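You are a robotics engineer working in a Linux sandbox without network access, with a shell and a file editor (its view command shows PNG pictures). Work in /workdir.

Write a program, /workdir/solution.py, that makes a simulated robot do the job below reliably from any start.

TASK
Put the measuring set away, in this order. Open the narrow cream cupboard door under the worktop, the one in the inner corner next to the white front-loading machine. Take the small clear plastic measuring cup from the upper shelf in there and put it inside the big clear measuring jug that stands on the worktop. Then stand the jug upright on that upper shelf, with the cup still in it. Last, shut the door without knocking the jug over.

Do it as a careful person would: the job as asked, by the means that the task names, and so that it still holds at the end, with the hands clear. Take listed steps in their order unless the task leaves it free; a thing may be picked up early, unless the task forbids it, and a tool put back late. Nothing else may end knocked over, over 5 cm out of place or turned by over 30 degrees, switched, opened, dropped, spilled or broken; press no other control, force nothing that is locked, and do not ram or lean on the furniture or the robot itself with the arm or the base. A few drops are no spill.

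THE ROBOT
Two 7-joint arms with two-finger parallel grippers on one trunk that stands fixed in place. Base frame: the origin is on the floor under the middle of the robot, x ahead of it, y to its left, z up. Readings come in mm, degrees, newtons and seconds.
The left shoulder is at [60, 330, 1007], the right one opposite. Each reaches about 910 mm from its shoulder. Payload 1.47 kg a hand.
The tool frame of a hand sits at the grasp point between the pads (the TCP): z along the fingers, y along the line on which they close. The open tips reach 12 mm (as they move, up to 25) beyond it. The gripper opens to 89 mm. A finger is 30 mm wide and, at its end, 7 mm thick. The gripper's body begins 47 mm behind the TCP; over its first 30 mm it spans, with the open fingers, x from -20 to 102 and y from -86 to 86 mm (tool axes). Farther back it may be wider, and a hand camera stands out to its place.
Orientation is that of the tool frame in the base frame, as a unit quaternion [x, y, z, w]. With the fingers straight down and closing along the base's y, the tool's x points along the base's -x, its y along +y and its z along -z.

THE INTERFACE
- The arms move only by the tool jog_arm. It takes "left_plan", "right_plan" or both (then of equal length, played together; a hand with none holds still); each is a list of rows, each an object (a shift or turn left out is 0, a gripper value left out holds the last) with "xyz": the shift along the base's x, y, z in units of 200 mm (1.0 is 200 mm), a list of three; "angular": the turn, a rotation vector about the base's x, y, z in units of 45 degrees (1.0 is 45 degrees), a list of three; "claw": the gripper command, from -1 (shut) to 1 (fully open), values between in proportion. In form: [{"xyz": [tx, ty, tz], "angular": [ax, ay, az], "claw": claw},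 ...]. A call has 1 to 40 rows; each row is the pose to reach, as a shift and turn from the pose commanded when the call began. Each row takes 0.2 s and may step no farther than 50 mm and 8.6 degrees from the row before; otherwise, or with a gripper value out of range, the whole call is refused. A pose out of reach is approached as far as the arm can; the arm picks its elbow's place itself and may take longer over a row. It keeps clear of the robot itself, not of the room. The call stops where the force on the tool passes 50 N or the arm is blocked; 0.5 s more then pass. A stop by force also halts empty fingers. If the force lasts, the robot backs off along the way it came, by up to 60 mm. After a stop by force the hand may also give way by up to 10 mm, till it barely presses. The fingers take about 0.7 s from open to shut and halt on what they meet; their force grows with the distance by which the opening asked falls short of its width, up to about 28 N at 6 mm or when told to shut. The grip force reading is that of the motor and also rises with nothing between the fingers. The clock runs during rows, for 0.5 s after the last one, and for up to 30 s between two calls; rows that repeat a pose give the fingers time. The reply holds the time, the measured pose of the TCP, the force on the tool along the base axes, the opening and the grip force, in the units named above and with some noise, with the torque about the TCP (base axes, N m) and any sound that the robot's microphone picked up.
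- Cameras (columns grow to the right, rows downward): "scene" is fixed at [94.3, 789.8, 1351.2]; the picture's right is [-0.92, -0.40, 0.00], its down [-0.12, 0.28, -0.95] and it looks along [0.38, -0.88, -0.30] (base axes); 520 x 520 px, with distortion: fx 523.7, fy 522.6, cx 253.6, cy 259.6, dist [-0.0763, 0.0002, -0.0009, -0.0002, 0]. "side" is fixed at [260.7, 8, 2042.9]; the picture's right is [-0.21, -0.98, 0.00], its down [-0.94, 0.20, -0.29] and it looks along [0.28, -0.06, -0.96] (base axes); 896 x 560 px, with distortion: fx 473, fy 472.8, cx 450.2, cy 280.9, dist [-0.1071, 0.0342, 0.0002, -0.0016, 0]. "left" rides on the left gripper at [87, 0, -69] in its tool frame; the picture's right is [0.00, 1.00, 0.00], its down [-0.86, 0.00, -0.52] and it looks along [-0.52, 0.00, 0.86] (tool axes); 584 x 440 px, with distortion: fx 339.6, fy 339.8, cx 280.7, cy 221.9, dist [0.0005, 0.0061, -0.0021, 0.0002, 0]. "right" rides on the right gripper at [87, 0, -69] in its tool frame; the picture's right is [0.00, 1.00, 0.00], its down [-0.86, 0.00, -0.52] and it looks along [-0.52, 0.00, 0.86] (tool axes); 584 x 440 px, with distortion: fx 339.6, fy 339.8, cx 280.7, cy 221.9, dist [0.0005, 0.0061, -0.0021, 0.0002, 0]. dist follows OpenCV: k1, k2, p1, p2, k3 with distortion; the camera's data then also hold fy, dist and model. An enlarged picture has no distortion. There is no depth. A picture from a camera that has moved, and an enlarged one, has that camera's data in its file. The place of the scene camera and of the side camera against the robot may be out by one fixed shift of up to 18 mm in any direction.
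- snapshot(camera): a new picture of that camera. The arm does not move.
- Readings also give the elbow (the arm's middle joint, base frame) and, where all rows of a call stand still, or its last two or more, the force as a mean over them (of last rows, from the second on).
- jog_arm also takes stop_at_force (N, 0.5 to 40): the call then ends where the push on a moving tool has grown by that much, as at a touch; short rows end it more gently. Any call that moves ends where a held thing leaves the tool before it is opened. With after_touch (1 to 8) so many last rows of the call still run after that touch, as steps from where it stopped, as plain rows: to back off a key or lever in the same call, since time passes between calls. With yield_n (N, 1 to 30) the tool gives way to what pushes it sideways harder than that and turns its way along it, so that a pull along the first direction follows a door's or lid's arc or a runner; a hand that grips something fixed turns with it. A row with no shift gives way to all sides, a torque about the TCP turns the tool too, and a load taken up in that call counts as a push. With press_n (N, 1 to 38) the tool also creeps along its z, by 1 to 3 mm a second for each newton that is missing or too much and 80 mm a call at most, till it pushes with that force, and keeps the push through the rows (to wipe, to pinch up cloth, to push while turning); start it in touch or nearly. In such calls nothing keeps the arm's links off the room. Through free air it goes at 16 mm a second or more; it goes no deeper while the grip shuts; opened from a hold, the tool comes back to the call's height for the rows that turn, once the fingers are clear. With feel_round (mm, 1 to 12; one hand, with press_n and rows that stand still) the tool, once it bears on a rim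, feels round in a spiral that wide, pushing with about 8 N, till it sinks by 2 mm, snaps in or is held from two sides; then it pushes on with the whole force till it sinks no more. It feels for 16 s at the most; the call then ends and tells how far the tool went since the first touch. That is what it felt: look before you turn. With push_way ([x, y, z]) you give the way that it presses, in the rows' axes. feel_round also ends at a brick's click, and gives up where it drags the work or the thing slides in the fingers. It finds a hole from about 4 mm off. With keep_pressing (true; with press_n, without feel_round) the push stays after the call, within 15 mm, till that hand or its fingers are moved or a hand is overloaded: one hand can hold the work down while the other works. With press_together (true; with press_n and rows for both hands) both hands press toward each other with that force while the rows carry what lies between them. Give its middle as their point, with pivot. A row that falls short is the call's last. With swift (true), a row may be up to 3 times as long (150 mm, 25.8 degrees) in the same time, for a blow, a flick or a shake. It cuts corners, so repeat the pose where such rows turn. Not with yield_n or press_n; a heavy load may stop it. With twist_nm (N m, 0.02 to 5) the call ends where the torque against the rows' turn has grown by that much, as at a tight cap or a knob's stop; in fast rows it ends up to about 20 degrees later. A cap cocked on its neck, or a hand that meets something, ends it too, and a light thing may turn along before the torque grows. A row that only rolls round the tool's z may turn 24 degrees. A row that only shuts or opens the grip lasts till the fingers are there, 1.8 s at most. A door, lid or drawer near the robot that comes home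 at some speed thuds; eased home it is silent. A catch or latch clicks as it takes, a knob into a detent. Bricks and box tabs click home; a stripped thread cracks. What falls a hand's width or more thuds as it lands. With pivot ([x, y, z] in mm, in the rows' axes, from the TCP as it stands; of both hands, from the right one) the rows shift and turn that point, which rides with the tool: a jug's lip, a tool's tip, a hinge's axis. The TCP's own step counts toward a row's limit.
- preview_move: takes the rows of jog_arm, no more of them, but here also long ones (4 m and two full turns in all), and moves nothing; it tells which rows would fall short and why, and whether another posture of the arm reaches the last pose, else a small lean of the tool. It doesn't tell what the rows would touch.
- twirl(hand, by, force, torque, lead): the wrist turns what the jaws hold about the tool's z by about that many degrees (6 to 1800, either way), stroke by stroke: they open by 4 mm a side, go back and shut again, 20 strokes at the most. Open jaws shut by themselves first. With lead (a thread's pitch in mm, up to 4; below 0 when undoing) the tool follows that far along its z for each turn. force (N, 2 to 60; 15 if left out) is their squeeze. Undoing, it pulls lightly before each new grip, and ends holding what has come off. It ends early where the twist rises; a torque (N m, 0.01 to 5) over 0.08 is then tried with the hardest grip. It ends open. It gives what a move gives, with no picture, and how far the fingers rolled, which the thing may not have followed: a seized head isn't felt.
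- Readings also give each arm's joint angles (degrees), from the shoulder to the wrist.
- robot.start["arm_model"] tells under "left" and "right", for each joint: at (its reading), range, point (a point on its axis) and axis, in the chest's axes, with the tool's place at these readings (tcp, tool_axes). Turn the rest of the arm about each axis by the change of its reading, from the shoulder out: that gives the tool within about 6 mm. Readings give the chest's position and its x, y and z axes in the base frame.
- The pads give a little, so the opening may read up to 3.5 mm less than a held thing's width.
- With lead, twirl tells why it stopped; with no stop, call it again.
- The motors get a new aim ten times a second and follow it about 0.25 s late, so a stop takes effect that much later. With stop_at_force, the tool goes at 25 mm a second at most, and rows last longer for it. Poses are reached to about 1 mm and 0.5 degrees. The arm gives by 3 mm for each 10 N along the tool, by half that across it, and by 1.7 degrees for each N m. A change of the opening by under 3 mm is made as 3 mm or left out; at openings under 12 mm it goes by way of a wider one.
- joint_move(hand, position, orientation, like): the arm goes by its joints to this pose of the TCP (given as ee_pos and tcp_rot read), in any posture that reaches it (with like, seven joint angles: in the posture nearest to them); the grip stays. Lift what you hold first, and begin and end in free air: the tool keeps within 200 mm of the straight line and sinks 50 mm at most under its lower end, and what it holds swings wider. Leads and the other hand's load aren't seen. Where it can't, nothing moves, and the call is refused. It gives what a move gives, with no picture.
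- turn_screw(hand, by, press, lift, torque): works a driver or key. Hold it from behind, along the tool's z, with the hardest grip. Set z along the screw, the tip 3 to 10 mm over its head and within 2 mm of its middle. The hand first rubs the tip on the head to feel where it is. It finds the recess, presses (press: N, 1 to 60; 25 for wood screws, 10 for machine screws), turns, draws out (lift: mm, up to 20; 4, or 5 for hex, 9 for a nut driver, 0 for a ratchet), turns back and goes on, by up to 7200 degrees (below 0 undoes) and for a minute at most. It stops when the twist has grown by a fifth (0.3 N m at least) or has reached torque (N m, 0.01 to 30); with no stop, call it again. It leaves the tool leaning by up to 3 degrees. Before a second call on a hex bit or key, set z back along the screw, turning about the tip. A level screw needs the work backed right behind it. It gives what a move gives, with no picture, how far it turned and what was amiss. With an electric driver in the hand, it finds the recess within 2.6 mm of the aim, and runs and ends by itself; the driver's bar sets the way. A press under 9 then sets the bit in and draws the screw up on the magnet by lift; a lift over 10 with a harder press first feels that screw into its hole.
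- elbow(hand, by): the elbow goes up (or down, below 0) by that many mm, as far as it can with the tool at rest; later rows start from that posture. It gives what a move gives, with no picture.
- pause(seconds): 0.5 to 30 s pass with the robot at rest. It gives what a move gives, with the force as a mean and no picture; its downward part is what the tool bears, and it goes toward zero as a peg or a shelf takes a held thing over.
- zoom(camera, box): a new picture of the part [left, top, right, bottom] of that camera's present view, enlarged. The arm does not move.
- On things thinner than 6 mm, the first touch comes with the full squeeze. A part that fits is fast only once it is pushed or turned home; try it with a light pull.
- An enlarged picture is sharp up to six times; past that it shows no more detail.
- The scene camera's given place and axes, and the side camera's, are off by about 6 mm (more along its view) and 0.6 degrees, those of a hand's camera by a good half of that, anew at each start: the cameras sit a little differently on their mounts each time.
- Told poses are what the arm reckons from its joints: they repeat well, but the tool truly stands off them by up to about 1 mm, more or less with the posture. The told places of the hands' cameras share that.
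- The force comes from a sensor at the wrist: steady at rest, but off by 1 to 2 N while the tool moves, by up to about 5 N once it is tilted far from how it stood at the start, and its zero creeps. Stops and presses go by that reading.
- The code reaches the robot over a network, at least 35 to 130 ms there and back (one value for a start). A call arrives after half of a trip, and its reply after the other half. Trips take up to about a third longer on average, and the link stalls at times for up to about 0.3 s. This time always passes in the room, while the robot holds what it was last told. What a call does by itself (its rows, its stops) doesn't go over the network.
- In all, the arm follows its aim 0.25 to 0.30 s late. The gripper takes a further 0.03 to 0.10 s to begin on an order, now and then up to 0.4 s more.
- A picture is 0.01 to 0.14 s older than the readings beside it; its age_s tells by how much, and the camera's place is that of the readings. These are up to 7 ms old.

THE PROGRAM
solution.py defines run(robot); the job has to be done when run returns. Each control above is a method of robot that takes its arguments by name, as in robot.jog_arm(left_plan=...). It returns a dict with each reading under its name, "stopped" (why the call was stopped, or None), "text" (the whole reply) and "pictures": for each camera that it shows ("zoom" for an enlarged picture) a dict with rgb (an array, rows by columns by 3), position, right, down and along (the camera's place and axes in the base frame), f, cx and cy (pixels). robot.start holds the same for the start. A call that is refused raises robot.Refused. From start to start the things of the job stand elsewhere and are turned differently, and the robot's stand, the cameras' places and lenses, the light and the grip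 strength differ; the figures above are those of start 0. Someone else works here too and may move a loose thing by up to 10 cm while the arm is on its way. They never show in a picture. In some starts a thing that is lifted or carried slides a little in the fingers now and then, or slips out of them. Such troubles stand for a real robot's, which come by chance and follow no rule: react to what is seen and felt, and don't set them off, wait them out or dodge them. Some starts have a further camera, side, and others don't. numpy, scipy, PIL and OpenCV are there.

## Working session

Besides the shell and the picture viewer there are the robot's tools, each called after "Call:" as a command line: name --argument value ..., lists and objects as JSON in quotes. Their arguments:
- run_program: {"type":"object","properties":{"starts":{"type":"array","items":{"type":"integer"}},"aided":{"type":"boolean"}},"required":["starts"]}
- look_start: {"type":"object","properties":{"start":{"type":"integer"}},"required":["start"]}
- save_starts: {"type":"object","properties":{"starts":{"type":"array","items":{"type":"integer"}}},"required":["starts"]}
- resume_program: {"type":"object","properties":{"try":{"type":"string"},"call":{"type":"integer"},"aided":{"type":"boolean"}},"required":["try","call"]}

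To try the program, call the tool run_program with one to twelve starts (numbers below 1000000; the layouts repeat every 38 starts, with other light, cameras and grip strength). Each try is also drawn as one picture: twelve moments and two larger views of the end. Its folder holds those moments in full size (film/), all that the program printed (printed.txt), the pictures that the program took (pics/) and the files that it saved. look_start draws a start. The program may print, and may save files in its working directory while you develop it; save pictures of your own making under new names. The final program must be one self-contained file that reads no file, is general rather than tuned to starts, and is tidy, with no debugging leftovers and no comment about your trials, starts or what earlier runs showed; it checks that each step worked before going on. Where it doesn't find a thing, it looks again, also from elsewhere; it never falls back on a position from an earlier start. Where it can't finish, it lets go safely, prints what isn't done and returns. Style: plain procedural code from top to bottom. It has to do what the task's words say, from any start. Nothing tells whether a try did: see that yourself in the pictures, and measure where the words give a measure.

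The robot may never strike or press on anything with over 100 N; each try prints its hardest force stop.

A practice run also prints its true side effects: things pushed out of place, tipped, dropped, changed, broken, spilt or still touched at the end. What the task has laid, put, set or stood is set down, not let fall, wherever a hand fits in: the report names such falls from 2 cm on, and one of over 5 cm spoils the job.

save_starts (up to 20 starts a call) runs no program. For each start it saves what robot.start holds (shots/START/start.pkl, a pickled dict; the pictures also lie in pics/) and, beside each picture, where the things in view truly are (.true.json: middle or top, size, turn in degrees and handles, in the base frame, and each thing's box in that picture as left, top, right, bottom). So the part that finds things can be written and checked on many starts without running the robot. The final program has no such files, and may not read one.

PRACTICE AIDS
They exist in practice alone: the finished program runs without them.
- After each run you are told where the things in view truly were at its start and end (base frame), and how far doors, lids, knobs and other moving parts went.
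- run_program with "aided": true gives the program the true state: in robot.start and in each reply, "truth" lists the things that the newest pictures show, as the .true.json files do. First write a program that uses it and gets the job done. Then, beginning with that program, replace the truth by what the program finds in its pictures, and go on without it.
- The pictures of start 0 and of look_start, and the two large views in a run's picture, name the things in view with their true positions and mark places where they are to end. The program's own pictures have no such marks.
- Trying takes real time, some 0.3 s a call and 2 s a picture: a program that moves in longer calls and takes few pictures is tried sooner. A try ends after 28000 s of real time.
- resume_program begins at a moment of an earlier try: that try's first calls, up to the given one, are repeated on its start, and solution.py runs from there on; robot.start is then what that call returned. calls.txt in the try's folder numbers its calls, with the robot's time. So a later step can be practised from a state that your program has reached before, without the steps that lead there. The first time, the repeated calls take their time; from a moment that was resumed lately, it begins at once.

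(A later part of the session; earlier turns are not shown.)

```bash
cd /workdir && sed -n 860,1320p solution.py
```

```text
    around = np.linspace(0, 360, 33)
    radii, heights = dotted(PROFILES[name], 20 if name == "jug" else 12).T[:, :, None]
    if name == "cup":
        return tube_edges((spin("z", around) @ shift(radii, 0, heights))[..., :3, 3])
    radii = radii + JUG_SPOUT * (heights / JUG_HEIGHT) ** 6 * np.exp(-((around - 180) / 18) ** 2)
    outer, inner = ((spin("z", around) @ shift(radii + more, 0, heights))[..., :3, 3] for more in (close_by, -3.5))
    x, z, wide, thick = dotted(HANDLE[::-1], 16).T[:, :, None]
    oval = np.linspace(0, 2 * np.pi, 11)
    sections = shift(x, 0, z) @ spin("y", heading_of([np.gradient(z, axis=0), np.gradient(x, axis=0)]))
    edges = [tube_edges(outer), tube_edges((sections @ shift(thick * np.cos(oval), wide * np.sin(oval)))[..., :3, 3])]
    if close_by:
        floor = (spin("z", around) @ shift(47.5, 0, JUG_FLOOR - 1))[:, :3, 3]
        edges += [edges_of([inner[:, -2], *inner.swapaxes(0, 1)]), edges_of([floor.mean(0), floor, floor])]
    return np.vstack(edges)


def edge_maps(view, tint):
    """At several blurs, for each pixel: the slope of the tint, the lie of any edge, and whether it is unhidden."""
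    logs = np.log(cv2.GaussianBlur(view["rgb"].astype(np.float32), (0, 0), 1.1) + 10)
    channels = logs @ np.array([tint, GREYER, (0.2, 0.3, 0.2)], np.float32).T
    slopes = cv2.Sobel(channels, -1, 1, 0) + 1j * cv2.Sobel(channels, -1, 0, 1)
    slopes /= 2.5 * np.median(np.abs(slopes), (0, 1)) + 1e-3
    rising, lie = slopes[..., 0], (slopes[..., 1:] ** 2).sum(-1)
    rising, lie = (part / (1 + cv2.dilate(np.abs(part), np.ones((5, 5)))) for part in (rising, lie))
    maps = np.dstack([rising.real, rising.imag, lie.real, lie.imag, view["unhidden"]]) * view["unhidden"][..., None]
    return [cv2.GaussianBlur(maps.astype(np.float32), (0, 0), blur) for blur in BLURS]


def agreement(view, maps, edges, poses):
    """For each pose of a shape, how many pixels of its outline agree with the picture, are in sight, and there are."""
    in_camera = (np.linalg.inv(view["pose"]) @ poses).astype(np.float32)
    eyes = np.linalg.inv(in_camera)[:, :3, 3]
    solid = sum(np.sign(eyes @ edges[:, face].T - (edges[:, 0] * edges[:, face]).sum(1)) for face in (2, 3))
    which, edge = np.nonzero(solid)
    to_pixels = view["lens"].astype(np.float32) @ in_camera[:, :3]
    ends = [((to_pixels[:, :, :3] @ edges[:, end].T)[which, :, edge] + to_pixels[which, :, 3]).T for end in (0, 1)]
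    ahead = np.minimum(ends[0][2], ends[1][2]) > 40
    a, b = (np.where(ahead, (x + 1j * y) / np.maximum(depth, 40), -9) for x, y, depth in ends)
    length, middle = np.abs(b - a) + 1e-6, (a + b) / 2
    inward = -1j * (b - a) / length * np.sign(solid[which, edge])
    seen = sample(maps, np.transpose([middle.real, middle.imag]).clip(-9, 9999)).T * length
    agreed = ((seen[0] - 1j * seen[1]) * inward + (seen[2] - 1j * seen[3]) * inward ** 2).real
    return np.array([np.bincount(which, part, len(poses)) for part in (agreed, seen[4], length)])


def varied_best(dice, merit, count, radius):
    """The best of the dice; one counts for less with every better one near it."""
    order = np.argsort(-merit)[:800]
    crowd = np.tril(spatial.distance.cdist(dice[order], dice[order]) < radius).sum(1)
    return order[np.argsort(-merit[order] * crowd ** -0.3, kind="stable")[:count]]


def best_fit(job, views, tint, edges, poses_of, ranges):
    """Search the ranges, their middles most, for the numbers whose pose lays a shape best on the pictures.

    Gives that pose, how well its outline agrees with the pictures, and what share of it is in sight.
    """
    random, maps = job["random"], [edge_maps(view, tint) for view in views]
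    dice = 0.5 + random.uniform(-0.5, 0.5, (8000, 1, len(ranges))) * random.uniform(0, 5, (8000, 1, 1)).clip(0, 1)
    for level, blur in enumerate(BLURS):
        for _ in range(8):
            poses = poses_of(*spread(dice.reshape(-1, len(ranges)), *ranges))[:, 0]
            agreed, in_sight, whole = sum(agreement(view, its[level], edges, poses) for view, its in zip(views, maps))
            likely = 1 + 0.15 * np.exp(-35 * ((dice - 0.5) ** 2).sum(2))
            merit = likely * (agreed / (in_sight + 30) ** 0.25 / (whole + 30) ** 0.25).reshape(likely.shape)
            best = dice[np.arange(len(dice)), merit.argmax(1)]
            best = best[varied_best(best, merit.max(1), 96 >> level, blur / 50)]
            best[-1] = 0.5
            size = len(best), 8 << level
            steps = random.normal(size=(*size, len(ranges))) * blur * 10 ** random.uniform(-3.2, -1.4, (*size, 1))
            steps += random.uniform(-0.6, 0.6, steps.shape) * (random.random(steps.shape) < 0.06)
            steps += (random.choice(best, size) - best[:, None]) * random.uniform(-2, 0.6, (*size, 1)).clip(0)
            steps[:, 0] = 0
            dice = 1 - np.abs(1 - np.abs(best[:, None] + steps))
    best = np.argmax(merit)
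    return poses[best], agreed[best] / (in_sight[best] + 30), in_sight[best] / whole[best]


# ---------------------------------------------------------------- finding things

def calibrate_camera(job, side):
    """Find how a hand's camera sits on its mount, by where it sees the open fingers."""
    outline = dotted(FINGER_OUTLINE, 2) + [0, gap_of(job, side) / 2, 0]
    edges = np.vstack([edges_of([line.mean(0), line, line]) for line in (outline, outline * [1, -1, 1])])
    view, tool = as_view(job, side, job["start"]["pictures"][side]), tool_pose(job, side)
    seen, quality, _ = best_fit(job, [view], DARKER, edges, lambda *off: tool @ shift(*off), [(-16, 16)] * 3)
    if quality > 0.5:
        job["cameras"][side] = np.linalg.inv(seen) @ view["pose"]


def fit_room(job, views):
    """Find the room frame by the two edges of the worktop that meet in the inner corner; tells whether both show."""
    line = dotted([(0, -800, 0), (0, 0, 0), (-600, 0, 0)], 20) + [*WORKTOP_CORNER, 0]
    edges = edges_of([line + [inward, inward, z] for inward, z in
                      ((50, WORKTOP), (0, WORKTOP), (0, WORKTOP_UNDERSIDE), (50, WORKTOP_UNDERSIDE))])
    room, quality, _ = best_fit(job, views, YELLOWER, edges, lambda x, y, turn: shift(x, y) @ spin("z", turn),
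                                [(300, 1300), (-800, 800), (-120, 60)])
    marks = apply(room, np.array([(0, -150, 0), (-150, 0, 0)]) + [*WORKTOP_CORNER, WORKTOP])
    found = quality > 0.8 and sum(sample(view["unhidden"], project(view, marks)) for view in views).all()
    if found:
        set_room(job, room)
    return found


def find_room(job):
    """Find the corner with the hands' cameras; if need be, from higher up and turned to either side."""
    for side in SIDES:
        calibrate_camera(job, side)
    if fit_room(job, [hand_view(job, side, job["start"]["pictures"][side]) for side in SIDES]):
        return True
    for turn in (20, -40, 60):
        for side in SIDES:
            glide(job, side, shift(z=15) @ tool_pose(job, side) @ spin("z", turn))
        if fit_room(job, [snapshot(job, side) for side in SIDES]):
            return True
    return False


def refine_room(job, side):
    """Correct the room frame, across the line of sight, by the dark gap beside the shut door seen from close by."""
    line = dotted([(0, -DOOR_WIDTH - 1.5, DOOR_TOP - 30), (0, -DOOR_WIDTH - 1.5, DOOR_TOP - 160)], 8)
    edges, view = edges_of([line + [0, aside, 0] for aside in (1.2, 1.2, -1.2, -1.2)]), snapshot(job, side)
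    x, y = spin("z", heading_of(line[0] - view["pose"][:3, 3]))[:2, 1]
    off, quality, _ = best_fit(job, [view], DARKER, edges, lambda by: shift(by * x, by * y), [(-16, 16)])
    if quality > 0.5:
        set_room(job, job["room"] @ off)


def find_plant(job, view):
    """Note where the pot plant stands, by the green of its leaves."""
    red, green, blue = cv2.blur(view["rgb"], (3, 3)).astype(float).transpose(2, 0, 1)
    leaves = ((green > red) & (green > 1.35 * blue + 5)).astype(np.float32) * view["unhidden"]
    places = shift(*np.mgrid[0:640:5, -900:300:5], WORKTOP + 165)[..., :3, 3]
    cover = cv2.GaussianBlur(sample(leaves, project(view, places)), (0, 0), 10)
    if cover.max() > 0.2:
        job["things"]["plant"] = shift(*places.reshape(-1, 3)[cover.argmax(), :2], WORKTOP)


def in_cupboard(pose):
    return pose[2, 3] < WORKTOP_UNDERSIDE


def displacement(name, a, b):
    """How far any of a standing thing's posts lies apart between two poses."""
    feet = apply(np.array([a, b]), np.array(POSTS[name]) * [1, 0, 0])
    return np.linalg.norm(feet[0] - feet[1], axis=1).max()


def fit_standing(job, view, name, guess, leeway):
    """The cup or the jug, upright on the guess's level and within leeway (x, y) of it; and whether it clearly shows.

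    A fainter outline will do where it confirms the thing's last place.
    """
    tint, enough = (GREYER, 0.37) if name == "jug" else (UNTINTED, 0.26) if in_cupboard(guess) else (YELLOWER, 0.46)
    ranges = [(-most, most) for most in leeway] + [(-190, 190)] * (name == "jug")
    pose, quality, share = best_fit(job, [view], tint, shape_of(name),
                                    lambda x, y, turn=0: shift(x, y) @ guess @ spin("z", turn), ranges)
    confirms = name in job["things"] and displacement(name, pose, job["things"][name]) < 25
    return pose, quality * min(share / 0.7, 1) ** 0.5 > enough * (0.8 if confirms else 1)


def locate(job, side, name, guess=None, leeway=(125, 125)):
    """Look from here for the cup or the jug, near a guess or else near its last place; tells whether it was found."""
    view = snapshot(job, side)
    pose, found = fit_standing(job, view, name, job["things"][name] if guess is None else guess, leeway)
    height = POSTS[name][0][2]
    closer = zoom_on(job, side, view, pose[:3, 3] + [0, 0, height / 2], 0.9 * height)
    if closer:
        pose, found = fit_standing(job, closer, name, pose, (50, 50))
    if found:
        job["things"][name] = pose
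    job["sure"][name] = found
    return found


def search(job, name, level, scatter):
    """Look over the whole worktop or shelf for a thing, from a place picked with some scatter."""
    middle, leeway, distances, yaws, pitches, rolls = LOOKOUTS[level]
    off = job["random"].uniform(-scatter, scatter, 4)
    side, _ = reach(job, look_task, (*(middle + off[:2] * leeway / 2), level + 50), distances,
                    yaws + 12 * off[2:3], pitches + 10 * off[3:], rolls)
    if side is None:
        return
    if level == WORKTOP and not scatter:
        find_plant(job, snapshot(job, side))
    locate(job, side, name, shift(*middle, level), leeway)


def know(job, name):
    """Make sure of where the cup or the jug stands, searching first on the level where it was last."""
    low = in_cupboard(job["things"][name]) if name in job["things"] else name == "cup"
    likely, other = (SHELF, WORKTOP) if low else (WORKTOP, SHELF)
    for level, scatter in ((likely, 0), (likely, 0.6), (likely, 1), (other, 0), (likely, 1), (other, 1), (likely, 1)):
        if not job["sure"][name] and (level == WORKTOP or job["door"] > AJAR):
            search(job, name, level, scatter)
    return job["sure"][name]


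def survey(job):
    """Find the room and the jug; until the jug is found, keep off the worktop."""
    job["unseen"] = [((-30, -800, WORKTOP), (600, 150, WORKTOP + 235))]
    found = find_room(job) and know(job, "jug")
    job["unseen"] = []
    return found


def cup_on_fingers(job, side):
    """Whether the cup hangs on the spread fingers, which their opening doesn't tell."""
    pads, from_pads = tool_pose(job, side) @ shift(z=10), shift(z=-10) @ np.linalg.inv(job["held"][1])
    _, quality, _ = best_fit(job, [snapshot(job, side)], YELLOWER, shape_of("cup"), lambda x, z, sag, skew:
                             pads @ shift(x, 0, z) @ spin("y", sag) @ spin("x", skew) @ from_pads,
                             [(-8, 8), (-12, 12), (-15, 15), (-4, 4)])
    if quality < 0.62:
        lose_hold(job, side)
    return job["held"] is not None


def slippage(grasp, other):
    """How far the jug's foot or mouth lies apart between two grasps."""
    ends = apply(np.linalg.inv([grasp, other]), np.array([[0, 0, 0], [0, 0, JUG_HEIGHT]]))
    return np.linalg.norm(ends[0] - ends[1], axis=1).max()


def fit_grasp(job, views, before):
    """The grasp on the handle that lays the jug best on views in the tool frame, and how well it does."""
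    pads = shift(z=10)
    (out, _, up), pitch = (before @ pads)[:3, 3], heading_of(-before[[0, 2], 2])
    pose, quality, _ = best_fit(
        job, views, GREYER, shape_of("jug", close_by=True), lambda x, y, z, sag, twist, skew: pads @ np.linalg.inv(
            shift((out + x).clip(70, 108), y, (up + z).clip(20, 140)) @ aim(180 + twist, pitch + sag, skew)),
        [(-25, 25), (-2.5, 2.5), (-95, 95), (-60, 60), (-5, 5), (-4, 4)])
    return np.linalg.inv(pose), quality


def view_from_tool(job, side):
    view = snapshot(job, side)
    return {**view, "pose": np.linalg.inv(tool_pose(job, side)) @ view["pose"]}


def measure_grasp(job, side):
    """If the jug hangs by its handle, see how it sits in the fingers now, and note whether that shows clearly.

    Where it seems to have slid, the hand nods for two more views, in which only the background moves.
    """
    if job["held"] is None or job["held"][1][0, 3] < JUG_RIM or gap_of(job, side) < 1.5:
        return
    before, here, views = job["held"][1], tool_pose(job, side), [view_from_tool(job, side)]
    grasp, quality = fit_grasp(job, views, before)
    if slippage(grasp, before) > SLIP:
        for aside, down in ((2, 1), (-1, 2)):
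            glide(job, side, here @ spin("x", aside) @ spin("y", down))
            views.append(view_from_tool(job, side))
        glide(job, side, here)
        grasp, quality = fit_grasp(job, views, before)
    if quality > 0.44:
        job["held"] = "jug", grasp
    job["sure"]["jug"] = quality > 0.44 or slippage(grasp, before) < SLIP


# ---------------------------------------------------------------- the door

def widest_door(job):
    """How far the door can open before it comes near the robot's trunk."""
    angles = np.arange(30, DOOR_WIDEST + 1)
    edge = apply(job["room"] @ spin("z", -angles), np.array([(x, -DOOR_WIDTH, 710) for x in (0, DOOR_THICKNESS)]))
    clear = np.minimum.accumulate(box_distance(edge.T, TRUNK).min(0)) > 12
    return float(angles[clear].max(initial=30))


def knob_task(job, dice, end):
    """Come up to the knob, draw the door to the angle end, and back off."""
    around, lean, skew = spread(dice, (-200, 200), (-42, 42), (-12, 12))
    door = np.concatenate([np.full(3, job["door"]), np.linspace(job["door"], end, 7), np.full(2, end)])
    back = np.array([66, 44, 22] + [0] * 7 + [18, 36]) + 14
    ways = spin("z", -door) @ shift(*KNOB) @ spin("x", around) @ aim(skew, lean) @ shift(z=-back)
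    return make_task(ways, 56, 3, -(np.abs(lean) / 6 + np.abs(skew) / 3), door=door, busy=("door",))


def pushing_poses(door, face, radius, height, turn):
    """Poses of shut fingers that just touch the door's outer (face -1) or inner (face 1) side at these angles."""
    local = spin("z", door) @ turn
    tip = tip_reach(0)
    corners = apply(local, np.array([[x, y, z] for x in (-15, 15) for y in (-7, 7) for z in np.linspace(-45, 0, 10)]))
    nearest = np.where(corners[..., 2] + height[..., None] < DOOR_TOP + 3, face * corners[..., 0], 1e3).min(-1)
    return (spin("z", -door) @ shift(DOOR_THICKNESS * (face > 0) - face * nearest, -radius, height) @ local
            @ shift(z=-tip))


def widen_task(job, dice, end):
    """Dip the fingers behind the top of the door, sweep it to the angle end, and lift them out."""
    yaw, follow_door, pitch, roll, radius = spread(dice, (-180, 180), (0, 1), (55, 90), (-180, 180), (270, 335))
    sweep = np.linspace(job["door"] - 5, end, 12)
    hand = np.concatenate([np.full(3, sweep[0]), sweep, np.full(4, end - 3)])
    door = np.maximum(np.maximum.accumulate(hand), job["door"])
    lift = np.array([90, 60, 30] + [0] * 13 + [30, 60, 90])
    turn = aim(yaw - follow_door * (hand - end), pitch, roll)
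    ways = shift(z=lift) @ pushing_poses(hand, 1, radius, np.full(1, DOOR_TOP - 24), turn)
    return make_task(ways, 0, 3, pitch / 8, door=door, busy=("door",))


def shut_task(job, dice, end):
    """Dip the fingers before the door, push it to the angle end, and back off."""
    yaw, last_yaw, pitch, last_pitch, roll, radius, drop = spread(
        dice, (-90, 90), (-60, 60), (35, 90), (15, 50 if end < 10 else 90), (-180, 180), (200, 275), (40, 90))
    part = np.concatenate([np.zeros(3), np.linspace(0, 1, 16), np.ones(2)])
    hand = job["door"] + 5 + part * (end - job["door"] - 5) + np.array([0] * 19 + [6, 12])
    door = np.minimum(np.minimum.accumulate(hand), job["door"])
    lift = np.array([90, 60, 30] + [0] * 18)
    turn = aim(yaw + part * (last_yaw - yaw), pitch + part * (last_pitch - pitch), roll)
    height = DOOR_TOP - 26 - part * (drop - 26) * (end < 10)
    ways = shift(z=lift) @ pushing_poses(hand, -1, radius, height, turn)
    liking = radius / 10 - np.abs(last_yaw) / 6 - np.abs(last_yaw - yaw) / 20
    return make_task(ways, 0, 18, liking, door=door, busy=("door",))


def crack_door(job):
    """Draw the door ajar by its knob."""
    side, way = reach(job, knob_task, AJAR)
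    if side is None:
        return False
    if job["door"] == 0:
        refine_room(job, side)
    glide(job, side, way[:3])
    glide(job, side, way[3], stop_at_force=10)
    gripped = abs(set_gap(job, side, 0) - KNOB_WIDTH) < 6
    if gripped:
        begin = tool_pose(job, side)
        glide(job, side, way[4:10] @ np.linalg.inv(way[3]) @ begin, 10)
        gripped = gap_of(job, side) > KNOB_WIDTH / 2
        job["door"] -= difference(begin, tool_pose(job, side))[1][2]
    set_gap(job, side, 56)
    glide(job, side, tool_pose(job, side) @ shift(z=-36))
    return gripped


def widen_door(job):
    side, way = reach(job, widen_task, widest_door(job))
    if side is None:
        return False
    swept = glide(job, side, way[:4], 20) and glide(job, side, way[4:15], 14)
    job["door"] = widest_door(job)
    glide(job, side, way[15:])
    return swept


def push_door_shut(job, force):
    """Push the door until it stops; tells whether it stopped where it is shut."""
    side, way = reach(job, shut_task, 0.0)
    if side is None:
        return False
    touched = (glide(job, side, way[:4], 20) and glide(job, side, way[4:17], 16)
               and not glide(job, side, [way[17], way[18], shift(x=14) @ way[18]], 4, stop_at_force=force))
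    short = way[18, 0, 3] - tool_pose(job, side)[0, 3]
    shut = touched and short < 7
    job["door"] = 0.0 if shut else np.degrees(np.arcsin(np.clip(short / -way[18, 1, 3], 0, 0.94)))
    glide(job, side, shift(x=-45) @ tool_pose(job, side))
    if shut:
        park(job, side)
    return shut


def open_door(job):
    return any(crack_door(job) for _ in range(3)) and any(widen_door(job) for _ in range(3))


def shut_door(job):
    return any(push_door_shut(job, force) for force in (10, 22, 36))


# ---------------------------------------------------------------- ways of handling the cup and the jug

def rim_grasp(around, heading, pitch):
    """The tool in the jug's frame, pinching the wall so many degrees from the handle; heading is 90 or -90."""
    sine, cosine = np.sin(np.radians(pitch)), np.cos(np.radians(pitch))
    depth = np.minimum(47 * sine - 20 * cosine - 3, 20)
    return (spin("z", around) @ shift(JUG_RIM - 3 - 3 * cosine, 0, JUG_HEIGHT - depth) @ spin("y", JUG_TAPER)
            @ aim(heading, pitch))


def handle_grasp(pitch, height, depth):
    """The tool in the jug's frame, gripping the handle from behind, depth mm beyond the TCP."""
    return shift(HANDLE[-1, 0] + 2, 0, height) @ aim(180, pitch) @ shift(z=-depth)


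def from_above(poses, height):
    return shift(z=np.linspace(height, 0, 4)) @ poses


def from_behind(poses):
    """Ways down to the poses, begun a little behind them so that the camera sees all of the jug."""
    return shift(*-np.array([50, 25, 0, 0]) * poses[..., :2, 2].transpose(2, 0, 1)) @ from_above(poses, 90)


def from_outside(dice, ways):
    """The ways, each led up to from the mouth of the cupboard."""
    before, aside, rise, turn = spread(dice[:, -4:], (20, 150), (-0.8, 0.8), (0, 0.5), (-35, 35))
    part = np.linspace(1, 0, LEAD_IN, endpoint=False)
    x, y, z = ways[:, :1, :3, 3].transpose(2, 0, 1)
    out = part * np.maximum(x + before, 10)
    lead = shift(x - out, y + aside * out, z + rise * out) @ spin("z", turn * out / 250) @ shift(-x, -y, -z)
    return np.concatenate([lead @ ways[:, :1], ways], 1)


def jug_task(job, dice, grasp):
    """Come down on the jug's handle."""
    grips = np.tile(job["things"]["jug"] @ grasp, (len(dice), 1, 1, 1))
    return make_task(from_behind(grips), JUG_GAP, 3, busy=("jug",))


def crowding(job, jugs):
    """By how much the jug, on each of its ways, comes nearer to other things than it should."""
    balls, room = np.array(LOADS["jug"]), np.full(jugs.shape[:2], 2 * LEAST)
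    centres = np.moveaxis(apply(jugs, balls[:, :3]), -1, 0)
    for name in job["things"].keys() - {"jug"}:
        room = np.minimum(room, (thing_distance(centres, name, job["things"][name]) - balls[:, 3]).min(-1))
    return room[:, 0] - room.min(1)


def restage_task(job, dice, wish, weights):
    """Pinch the jug's rim and take it toward a wished pose; in this weak hold it stays low over the worktop.

    The weights tell how much each mm and each degree count that it stays short of that pose.
    """
    around, heading, pitch, moved, turned, sense, bow = spread(
        dice, (-60, 60), (-1, 1), (40, 90), (0, 2), (0, 2), (-160, 160), (-1, 1))
    jug, part = job["things"]["jug"], np.linspace(0, 1, 15)
    move, turn = difference(jug, wish)
    turn = ((turn[2] + sense + 180) % 360 - sense - 180) * turned.clip(0, 1)
    path = complex(*move[:2]) * moved.clip(0, 1) * (part + 0.6j * bow ** 3 * np.sin(np.pi * part))
    jugs = shift(np.maximum(path.real, min(NEAREST_EDGE - jug[0, 3], 0)), path.imag) @ jug @ spin("z", part * turn)
    grips = jugs @ rim_grasp(around + np.copysign(50, around), np.copysign(90, heading), pitch)
    ways = np.hstack([from_behind(grips[:, :1]), shift(z=30) @ grips, from_above(grips[:, -1:], 75)[:, ::-1]])
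    short = weights @ np.linalg.norm(difference(jugs[:, -1], wish), axis=-1)
    liking = np.ravel(pitch / 4 - np.abs(turn) / 10 - 5 * bow ** 2) - short
    return make_task(ways, JUG_GAP, 3, liking - 20 * crowding(job, jugs), busy=("jug",))


def cover_task(job, dice, grasp, slack):
    """Lower the held jug, mouth down, over the cup, draw the cup to the handy spot in it and lift it off.

    The rim passes high over the cup where it can, since the jug may hang lower than it seems to. Over a cup
    that stands against a wall, it comes down at a steep slant and so wedges the cup off the wall.
    """
    cup, goal, walls = job["things"]["cup"][:3, 3], job["handy spot"][:3, 3], WALLS + [JUG_RIM + 2, -JUG_RIM - 2]
    aside, toward = abs(cup[1] - cup[1].clip(*walls)), (goal - cup) / np.linalg.norm(goal - cup)
    wedging, play = aside > CUP_PLAY, max(CUP_PLAY ** 2 - aside ** 2, 0) ** 0.5
    yaw, last_yaw, high_tilt, low_tilt, short, over = spread(
        dice, (-30, 50), (-30, 55), (28, 45) if wedging else (-25, 20), (-5, 25), (0, play), (18, 50))
    part = np.concatenate([np.zeros(3), np.linspace(0, 1, 8), np.ones(3)])
    places = cup + part[:, None] * (goal - cup) + np.array([0] * 4 + [40] * 7 + [22] * 3)[:, None] * toward
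    height = np.array([CUP_HEIGHT, 48, 26] + [16] * 9 + [52, CUP_HEIGHT])
    height = height + over * (height == CUP_HEIGHT)
    liking = 1.5 * np.minimum(over, 40) - (np.abs(last_yaw - yaw) + np.abs(low_tilt - 8)) / 10
    if wedging:
        tilt = np.where((16 < height) & (height < 50), high_tilt, low_tilt)
        ahead = JUG_RIM * np.cos(np.radians(tilt))
        liking += 2 * high_tilt - np.abs(yaw)
    else:
        tilt = low_tilt + (high_tilt - low_tilt) * np.minimum(height - 16, 76) / 76
        ahead = JUG_RIM - (short + np.maximum(90 - height, 0) ** 2 / 550) * (part == 0)
        liking -= np.abs(high_tilt - 5) / 5 + short ** 2 / 25
```

```bash
cd /workdir && sed -n 1320,1772p solution.py
```

```text
        liking -= np.abs(high_tilt - 5) / 5 + short ** 2 / 25
    mouths = (shift(*places.T) @ spin("z", yaw + part * (last_yaw - yaw))
              @ shift(ahead, 0, height) @ spin("y", tilt) @ shift(-JUG_RIM))
    hold = spin("y", 180) @ shift(z=-JUG_HEIGHT) @ grasp
    mouths = from_outside(dice, mouths @ hold) @ np.linalg.inv(hold)
    spare = np.minimum(np.linalg.norm(mouths[..., :2, 3] - mouths[:, LEAD_IN + 1, None, :2, 3], axis=-1) / 6, 20)
    mouths[..., 1, 3] = mouths[..., 1, 3].clip(walls[0] + spare, walls[1] - spare)
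    deepest = np.abs(np.arange(mouths.shape[1]) - LEAD_IN - 1.5) < 3
    return make_task(mouths @ hold, HANDLE_WIDTH, LEAD_IN + 3, liking,
                     load_balls("jug", grasp) - [0, 0, 0, 16], busy=("cup", "jug"), slack=slack * deepest)


def cup_side_task(job, dice, cup):
    """Reach into the cupboard and put the fingers round the cup; the last bit goes straight down."""
    yaw, pitch, slope = spread(dice, (-35, 50), (12, 50), (0, 40))
    grips = shift(*cup[:3, 3]) @ shift(z=[68, 68, 68, 54]) @ aim(yaw, pitch) @ shift(z=-3)
    ways = aim(yaw, slope) @ shift(z=[-85, -42, 0, 0]) @ np.linalg.inv(aim(yaw, slope)) @ grips
    return make_task(from_outside(dice, ways), CUP_GAP, LEAD_IN + 3, busy=("cup",))


def inner_grasp(yaw):
    """The tool in the cup's frame, with the finger tips in its mouth."""
    return shift(z=CUP_HEIGHT + 7) @ aim(yaw, 90)


def cup_top_task(job, dice):
    """Dip the shut fingers into the cup."""
    yaw, = spread(dice, (-200, 200))
    return make_task(from_above(job["things"]["cup"] @ inner_grasp(yaw), 66), 0, 3, busy=("cup",))


def into_jug_task(job, dice):
    """Lower the hand with the cup into the middle of the jug, best spread along its spout; high up it may lean."""
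    yaw, toward, lean = spread(dice, (-200, 200), (-200, 200), (0, 20))
    leaning = spin("z", toward) @ spin("y", lean * [1, 0.6, 0.2, 0, 0]) @ spin("z", -toward)
    heights = JUG_FLOOR + np.array([172, 120, 70, 35, 0])
    ways = job["things"]["jug"] @ shift(-2, 0, heights + CUP_HEIGHT) @ leaning @ shift(z=-CUP_HEIGHT) @ inner_grasp(yaw)
    return make_task(ways, SPREAD_GAP, 4, -25 * np.abs(np.cos(np.radians(yaw))) - lean / 3, busy=("jug",))


def closeness(job, name, places):
    """By how much a thing at each of these places would leave too little room for a hand beside the others."""
    lacking = [POSTS[other][0][1] + 130 - np.linalg.norm(places - pose[:2, 3], axis=1)
               for other, pose in job["things"].items() if other != name]
    return np.maximum(lacking, 0).sum(0)


def nesting_place_task(job, dice):
    """Lower the cup into the jug as if that stood elsewhere: near its place, and with a free way to get there."""
    jug = job["things"]["jug"]
    x, y = spread(dice[:, 3:], (NEAREST_EDGE, 300), (-720, 60))
    moves = shift(*np.linspace(0, 1, 9) * np.array([x - jug[0, 3], y - jug[1, 3]]))
    task = into_jug_task({"things": {"jug": moves[:, -1:] @ jug}}, dice)
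    liking = np.minimum(x[:, 0], NEAREST_EDGE + 50) / 2 - np.linalg.norm(moves[:, -1, :3, 3], axis=1) / 8
    return {**task, "liking": liking - closeness(job, "jug", np.hstack([x, y])) / 2 - 20 * crowding(job, moves @ jug)}


def shelf_task(job, dice, grasp):
    """Carry the held jug into the cupboard and lower it on the shelf."""
    x, y, yaw = spread(dice, (135, 260), (-260, -110), (-35, 55))
    jugs = shift(x, y, SHELF) @ spin("z", yaw + 180)
    return make_task(from_outside(dice, from_above(jugs @ grasp, 63)), JUG_GAP, LEAD_IN + 3,
                     np.minimum(x, 180) / 4 - np.abs(y + 185) / 10, load_balls("jug", grasp, 15), busy=("jug", "cup"))


def worktop_task(job, dice, grasp, name):
    """Lower a thing on the worktop, handy for the working arm and clear of other things."""
    x, y, yaw = spread(dice, (NEAREST_EDGE - 12 * (name == "cup"), 260), (-720, 60), (-200, 200))
    stands, places = shift(x, y, WORKTOP) @ spin("z", yaw), np.hstack([x, y])
    away = np.linalg.norm(places - job["arms"][job["worker"]]["points"][0, :2], axis=1)
    liking = -((away - 490) / 45) ** 4 - np.abs(places - [110, -250]) @ [1 / 8, 1 / 20]
    liking -= closeness(job, name, places) / 2
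    return make_task(from_above(stands @ grasp, 75), CUP_GAP, 3, liking, load_balls(name, grasp, 15), busy=(name,))


# ---------------------------------------------------------------- handling

def aimed_anew(job, side, name, task, way):
    """Look at a thing once more; the way corrected for where it stands now, or None if that won't do."""
    planned = job["things"][name]
    if not locate(job, side, name):
        return None
    corrected = job["things"][name] @ np.linalg.inv(planned) @ way
    near = np.linalg.norm(difference(way[-1], corrected[-1])[0]) < 35
    return corrected if near and still_fits(job, side, task, corrected) else None


def still_fits(job, side, task, way):
    """Whether a corrected way of the task has room enough from the present posture."""
    whole = np.concatenate([between(tool_pose(job, side), way[0], 8, 2), way])
    task = {**task, "slack": np.max(task["slack"])}
    return task_margins(job, side, task, whole[None], joints_of(job, side))[0] > LEAST - 4


def carry(job, side, tolerance, maker, *details):
    """Bring the held thing to the beginning of a task; its way, made up for any sag in the grip, or None.

    Where the arm can't make up for all of the sag, up to tolerance degrees of it are left.
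    """
    measure_grasp(job, side)
    for attempt in range(5):
        held = name, planned = job["held"]
        task = options(job, side, maker, planned, *details)
        way = reach_with(job, side, task)
        if not still_held(job, side) or way is None and holds_as(job, side, held):
            break
        if way is not None and (job["sure"][name] or attempt > 1 and maker is worktop_task):
            grasp = job["held"][1]
            task["load"] = maker(job, np.zeros((1, DICE)), grasp, *details)["load"]
            for assumed in [grasp, *between(grasp, planned, 6, 3)][:1 + tolerance // 3]:
                corrected = way @ np.linalg.inv(planned) @ assumed
                if still_fits(job, side, task, corrected[:-1]):
                    return corrected
    return None


def grip(job, side, name, gap):
    """Shut the fingers on a thing, or spread shut ones in it; tells whether they met it where they should."""
    if set_gap(job, side, 0 if gap else SPREAD_GAP) < (33 if gap == CUP_GAP else 3):
        return False
    if name == "cup":
        return True
    seen, clearly = fit_standing(job, snapshot(job, side), name, job["things"][name], (100, 100))
    return not clearly or np.linalg.norm(difference(seen, job["things"][name])[0]) < 25


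def take_hold(job, side, name, task, way):
    """Aim the way down to a thing anew, go down it and grip; the way as it was gone, or None with nothing held."""
    way = aimed_anew(job, side, name, task, way)
    if way is not None:
        arrived = glide(job, side, way[0]) and glide(job, side, way[1:], stop_at_force=4)
        if arrived and grip(job, side, name, task["gap"]):
            job["holder"], job["held"] = side, (name, np.linalg.inv(job["things"].pop(name)) @ way[-1])
            return way
        set_gap(job, side, task["gap"])
        retreat(job, side, way, 12)
    job["sure"][name] = False
    return None


def pick(job, side, name, task):
    """Grip a thing and lift it, the jug straight up where there is room; tells whether it is in the hand."""
    park(job, SIDES[side == "left"])
    way = reach_with(job, side, task)
    if way is None:
        return False
    last = take_hold(job, side, name, task, way[-4:]) if glide(job, side, way[:-3]) else None
    if last is not None:
        job["restaged"] = 0
        upright = from_above(last[-1], 90)
        retreat(job, side, upright if name == "jug" and still_fits(job, side, task, upright[::-1]) else last, 12)
    if len(way) > 4:
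        retreat(job, side, way[:-3])
    return still_held(job, side)


def opening_for(job, side):
    """The gap at which the held thing comes free."""
    return JUG_GAP if job["held"][0] == "jug" else CUP_GAP if gap_of(job, side) > SPREAD_GAP + 5 else 0


def set_down(job, side, way):
    """Lower the held thing along the way until it stands, and let go; tells whether it stood where it should."""
    glide(job, side, [*way, shift(z=-22) @ way[-1]], 5, stop_at_force=7 if job["held"][0] == "jug" else 2.5)
    arrived = still_held(job, side) and np.linalg.norm(difference(tool_pose(job, side), way[-1])[0]) < 35
    if arrived:
        set_gap(job, side, opening_for(job, side))
        (name, grasp), job["held"] = job["held"], None
        stands = way[-1] @ np.linalg.inv(grasp)
        job["things"][name] = shift(*stands[:3, 3]) @ spin("z", heading_of(stands[:, 0]))
    return arrived


def lower(job, side, way):
    """Carry the held thing along the way, set it down and draw back; tells whether that was done."""
    carried = glide(job, side, way[:-3], 20, stop_at_force=8)
    done = still_held(job, side) and carried and set_down(job, side, way[-3:])
    retreat(job, side, way)
    return done


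def cover_and_draw(job, side):
    """With the jug in the hand, cover the cup and draw it to the handy spot."""
    way = carry(job, side, 0, cover_task, 0)
    if way is None and still_held(job, side):
        way = carry(job, side, 0, cover_task, LEAST)
    if way is None:
        return
    job["sure"]["cup"] = False
    if (glide(job, side, way[:LEAD_IN + 1], 12, stop_at_force=8)
            and glide(job, side, way[LEAD_IN + 1:LEAD_IN + 4], 5, stop_at_force=5)):
        if not glide(job, side, way[LEAD_IN + 4:], 8, stop_at_force=8):
            glide(job, side, shift(z=70) @ tool_pose(job, side), 8, stop_at_force=8)
        job["things"]["cup"] = job["handy spot"]
    else:
        retreat(job, side, way[:LEAD_IN + 4], 12)


def look_closely_at_cup(job, side):
    """Find the cup anew, from nearer by and in line with the middle of the doorway."""
    cup = job["things"]["cup"][:3, 3] + [0, 0, CUP_HEIGHT / 2]
    yaws = heading_of(cup - [-60, WALLS.mean() - 30, 0]) + np.array([-12, 12])
    if reach_with(job, side, options(job, side, look_task, cup, (230, 420), yaws, (25, 60))) is not None:
        locate(job, side, "cup")
    return job["sure"]["cup"]


def set_aside(job, side):
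    """Stand the held thing on the worktop; tells whether it stands there."""
    name = job["held"][0]
    way = carry(job, side, 15, worktop_task, name)
    return way is not None and lower(job, side, way) and locate(job, side, name)


def let_go(job):
    """Stand on the worktop whatever a hand still holds, or at least lay it there; tells whether both hands are free."""
    side = job["holder"]
    for _ in range(2):
        if job["held"] is not None:
            set_aside(job, side)
    if job["held"] is not None:
        above = tool_pose(job, side)
        over_furniture = apply(above, held_balls(job)[:, :3])[:, 0].mean() > 20
        if over_furniture and not glide(job, side, shift(z=-200) @ above, 5, stop_at_force=7):
            set_gap(job, side, opening_for(job, side))
            lose_hold(job, side)
        glide(job, side, above, 12)
    return job["held"] is None


def cup_is_in_jug(job):
    return np.linalg.norm(difference(job["things"]["cup"], job["things"]["jug"])[0]) < 40


def restage_jug(job, wish, weights):
    """Move and turn the jug toward a pose in which the working arm can do more with it."""
    job["restaged"] += 1
    tasks = {side: options_alone(job, side, restage_task, wish, weights) for side in SIDES}
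    side = max(SIDES, key=lambda side: merits_of(tasks[side]).max() + 15 * (side == job["worker"]))
    park(job, SIDES[side == "left"])
    way = reach_with(job, side, tasks[side])
    if way is not None and take_hold(job, side, "jug", tasks[side], way[:4]) is not None:
        carried = glide(job, side, [shift(z=30) @ tool_pose(job, side), *way[5:-4]], 12)
        if still_held(job, side) and carried:
            set_down(job, side, way[-4:-3])
        glide(job, side, shift(z=way[-1, 2, 3] - tool_pose(job, side)[2, 3]) @ tool_pose(job, side), 20)
        if job["held"] is None:
            locate(job, side, "jug")
    if job["held"] is None:
        park(job, SIDES[job["worker"] == "left"])


def good_enough(job, task):
    """Whether a task has good room, or at least some once moving the jug has not helped."""
    return bool(task) and (task["room"].max() > 2 * LEAST or job["restaged"] > 1)


def bring_jug_within_reach(job):
    """Move the jug to where the working arm can lower the cup into it, with its handle toward the robot."""
    task = options_alone(job, job["worker"], nesting_place_task)
    if task:
        place = task["ways"][np.argmax(merits_of(task)), -1, :2, 3]
        restage_jug(job, shift(*place, WORKTOP) @ spin("z", heading_of(job["base"][:2, 3] - place)), (2, 0.5))


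def leading_on(job, task, held, next_task):
    """The task of taking a thing, cut down to postures from which a route leads on to the next one; or None."""
    if not task or not next_task:
        return None
    side, others = job["worker"], {name: pose for name, pose in job["things"].items() if name != held[0]}
    apart = spatial.distance.cdist(task["begins"][:, 4:], next_task["begins"][:, 4:], "cityblock")
    merits = merits_of(task) + (merits_of(next_task) - np.maximum(apart - 100, 0) / 4).max(1)
    for _ in range(3):
        posture = task["begins"][np.argmax(merits)]
        alike = np.abs(task["begins"] - posture)[:, 3:].max(1) < 25
        holding = {**job, "held": held, "travel gap": 20, "things": others,
                   "reading": {**job["reading"], side + "_joint angles": posture}}
        if merits.max() > -1e3 and plan_route(holding, side, next_task):
            return {**task, **{key: task[key][alike] for key in ("ways", "liking", "begins", "room")}}
        merits[alike] = -1e3
    return None


def handle_choices(job, holds, maker, *details):
    """Of the holds on the handle, those that let the worker do a task: each grasp with its options."""
    grasps = handle_grasp(*np.transpose(holds))
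    choices = [(grasp, options(job, job["worker"], maker, grasp, *details)) for grasp in grasps]
    return [choice for choice in choices if choice[1]]


def take_jug_for(job, choices, turning_over):
    """Take the jug for one of the choices (grasp, task); tells whether it is held. It may be turned round instead."""
    side, job["turning over"] = job["worker"], turning_over
    choices = sorted(choices, key=lambda choice: -merits_of(choice[1]).max())
    good = [choice for choice in choices if choice[1]["room"].max() > 0.7 * min(choices[0][1]["room"].max(), AMPLE)]
    for grasp, task in choices if job["restaged"] > 1 else good:
        take = leading_on(job, options(job, side, jug_task, grasp), ("jug", grasp), task)
        if good_enough(job, take):
            return pick(job, side, "jug", take)
    for grasp, task in choices:
        take = leading_on(job, options(job, side, worktop_task, grasp, "jug"), ("jug", grasp), task)
        if take:
            restage_jug(job, take["ways"][np.argmax(merits_of(take)), -1] @ np.linalg.inv(grasp), (0.25, 1))
            break
    return False


def choose_worker(job):
    """The arm that has most room at the shelf does the handling; note where it best takes the cup."""
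    spots = [shift(x, y, SHELF) for x in (90, 125, 160) for y in (-240, -175)]
    tasks = {side: [options_alone(job, side, cup_side_task, spot) for spot in spots] for side in SIDES}
    side = max(SIDES, key=lambda side: sum(task["room"].max() for task in tasks[side] if task))
    far = np.linalg.norm(difference(np.array(spots), job["things"]["cup"])[0], axis=1)
    job["worker"], job["handy spot"] = side, spots[np.argmax([merits_of(t).max() for t in tasks[side]] - far / 10)]
    park(job, SIDES[side == "left"])


def draw_cup_near(job, holds, slack):
    """Borrow the jug to draw the cup to where the fingers get round it; False if it doesn't reach in these holds."""
    side, choices = job["worker"], handle_choices(job, holds, cover_task, slack)
    if choices and take_jug_for(job, choices, True):
        cover_and_draw(job, side)
        if still_held(job, side):
            set_aside(job, side)
    job["turning over"] = False
    return bool(choices)


def move_cup(job, task):
    """Take the cup by its sides and stand it on a handy place of the worktop."""
    side = job["worker"]
    held = "cup", np.linalg.inv(job["things"]["cup"]) @ task["ways"][np.argmax(task["room"]), -1]
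    if pick(job, side, "cup", leading_on(job, task, held, options(job, side, worktop_task, held[1], "cup"))):
        set_aside(job, side)


def fetch_cup(job):
    """Take the cup from the shelf and stand it on the worktop, or draw it nearer; False if it is out of all reach."""
    side = job["worker"]
    task = options(job, side, cup_side_task, job["things"]["cup"])
    if merits_of(task).max() < 2.4 * LEAST:
        if not look_closely_at_cup(job, side) or draw_cup_near(job, DRAWING_HOLDS, -LEAST / 2):
            return True
        task = options(job, side, cup_side_task, job["things"]["cup"])
    if not task:
        return draw_cup_near(job, DRAWING_HOLDS + [FINGERTIP_HOLD], LEAST)
    move_cup(job, task)
    return True


def nesting_hand(job):
    """The hand that can bring the cup from the worktop into the jug as they stand, or None."""
    for side in sorted(SIDES, key=lambda side: side != job["worker"]):
        if all(good_enough(job, options_alone(job, side, maker)) for maker in (into_jug_task, cup_top_task)):
            return side
    return None


def rearrange(job):
    """Move the cup if the working arm can't well dip into it where it stands, or else the jug."""
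    side, cup = job["worker"], job["things"]["cup"]
    handy = good_enough(job, options_alone(job, side, cup_top_task))
    task = None if handy else options_alone(job, side, cup_side_task, cup)
    if task:
        move_cup(job, task)
    else:
        bring_jug_within_reach(job)


def lower_cup_into_jug(job, side):
    """Take the cup from the worktop on the spread fingers and stand it in the jug."""
    if not (pick(job, side, "cup", options_alone(job, side, cup_top_task)) and cup_on_fingers(job, side)):
        return
    for _ in range(3):
        task = options(job, side, into_jug_task)
        way = reach_with(job, side, task)
        way = None if way is None else aimed_anew(job, side, "jug", task, way)
        if way is not None and lower(job, side, way):
            locate(job, side, "cup")
        if not (still_held(job, side) and job["sure"]["jug"]):
            break
    if still_held(job, side):
        set_aside(job, side)


def nest_cup(job):
    """Bring the cup from the shelf into the jug."""
    patience = 20
    while let_go(job) and know(job, "jug") and know(job, "cup"):
        if job["worker"] is None:
            choose_worker(job)
        if cup_is_in_jug(job):
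            del job["things"]["cup"]
            park(job, SIDES[job["worker"] == "left"])
            return True
        if patience <= 0:
            break
        patience -= 1
        if in_cupboard(job["things"]["cup"]):
            if not fetch_cup(job):
                patience -= 6
        elif side := nesting_hand(job):
            lower_cup_into_jug(job, side)
        else:
            rearrange(job)
    return False


def shelve_jug(job):
    """Stand the jug on the upper shelf."""
    side, choices = job["worker"], handle_choices(job, SHELVING_HOLDS, shelf_task)
    for _ in range(8 if choices else 0):
        if not (let_go(job) and know(job, "jug")):
            return False
        if take_jug_for(job, choices, False):
            way = carry(job, side, 15, shelf_task)
            if way is not None and lower(job, side, way):
                return (locate(job, side, "jug") or know(job, "jug")) and in_cupboard(job["things"]["jug"])
            if still_held(job, side):
                set_aside(job, side)
    return False


# ---------------------------------------------------------------- the job

def worked(job, step):
    try:
        return step(job)
    except job["robot"].Refused as refusal:
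        print("The robot refused a call:", refusal)
        return False


def run(robot):
    job = {
        "robot": robot, "start": robot.start, "reading": robot.start, "random": np.random.default_rng(0),
        "room": np.eye(4), "base": np.eye(4), "cameras": {side: CAMERA for side in SIDES}, "door": 0.0,
        "things": {}, "sure": {"cup": False, "jug": False}, "unseen": [],
        "held": None, "holder": None, "turning over": False, "travel gap": WIDE_OPEN,
        "worker": None, "parked": set(), "restaged": 0,
        "stock": {}, "trodden": {side: [robot.start[side + "_joint angles"]] for side in SIDES},
    }
    steps = [(survey, "find the cupboard and the jug"),
             (open_door, "open the door"),
             (nest_cup, "put the cup into the jug"),
             (shelve_jug, "stand the jug on the shelf"),
             (shut_door, "shut the door")]
    while steps and worked(job, steps[0][0]):
        steps.pop(0)
    if steps:
        worked(job, let_go)
        print("Not done:", "; ".join(words for _, words in steps))
```

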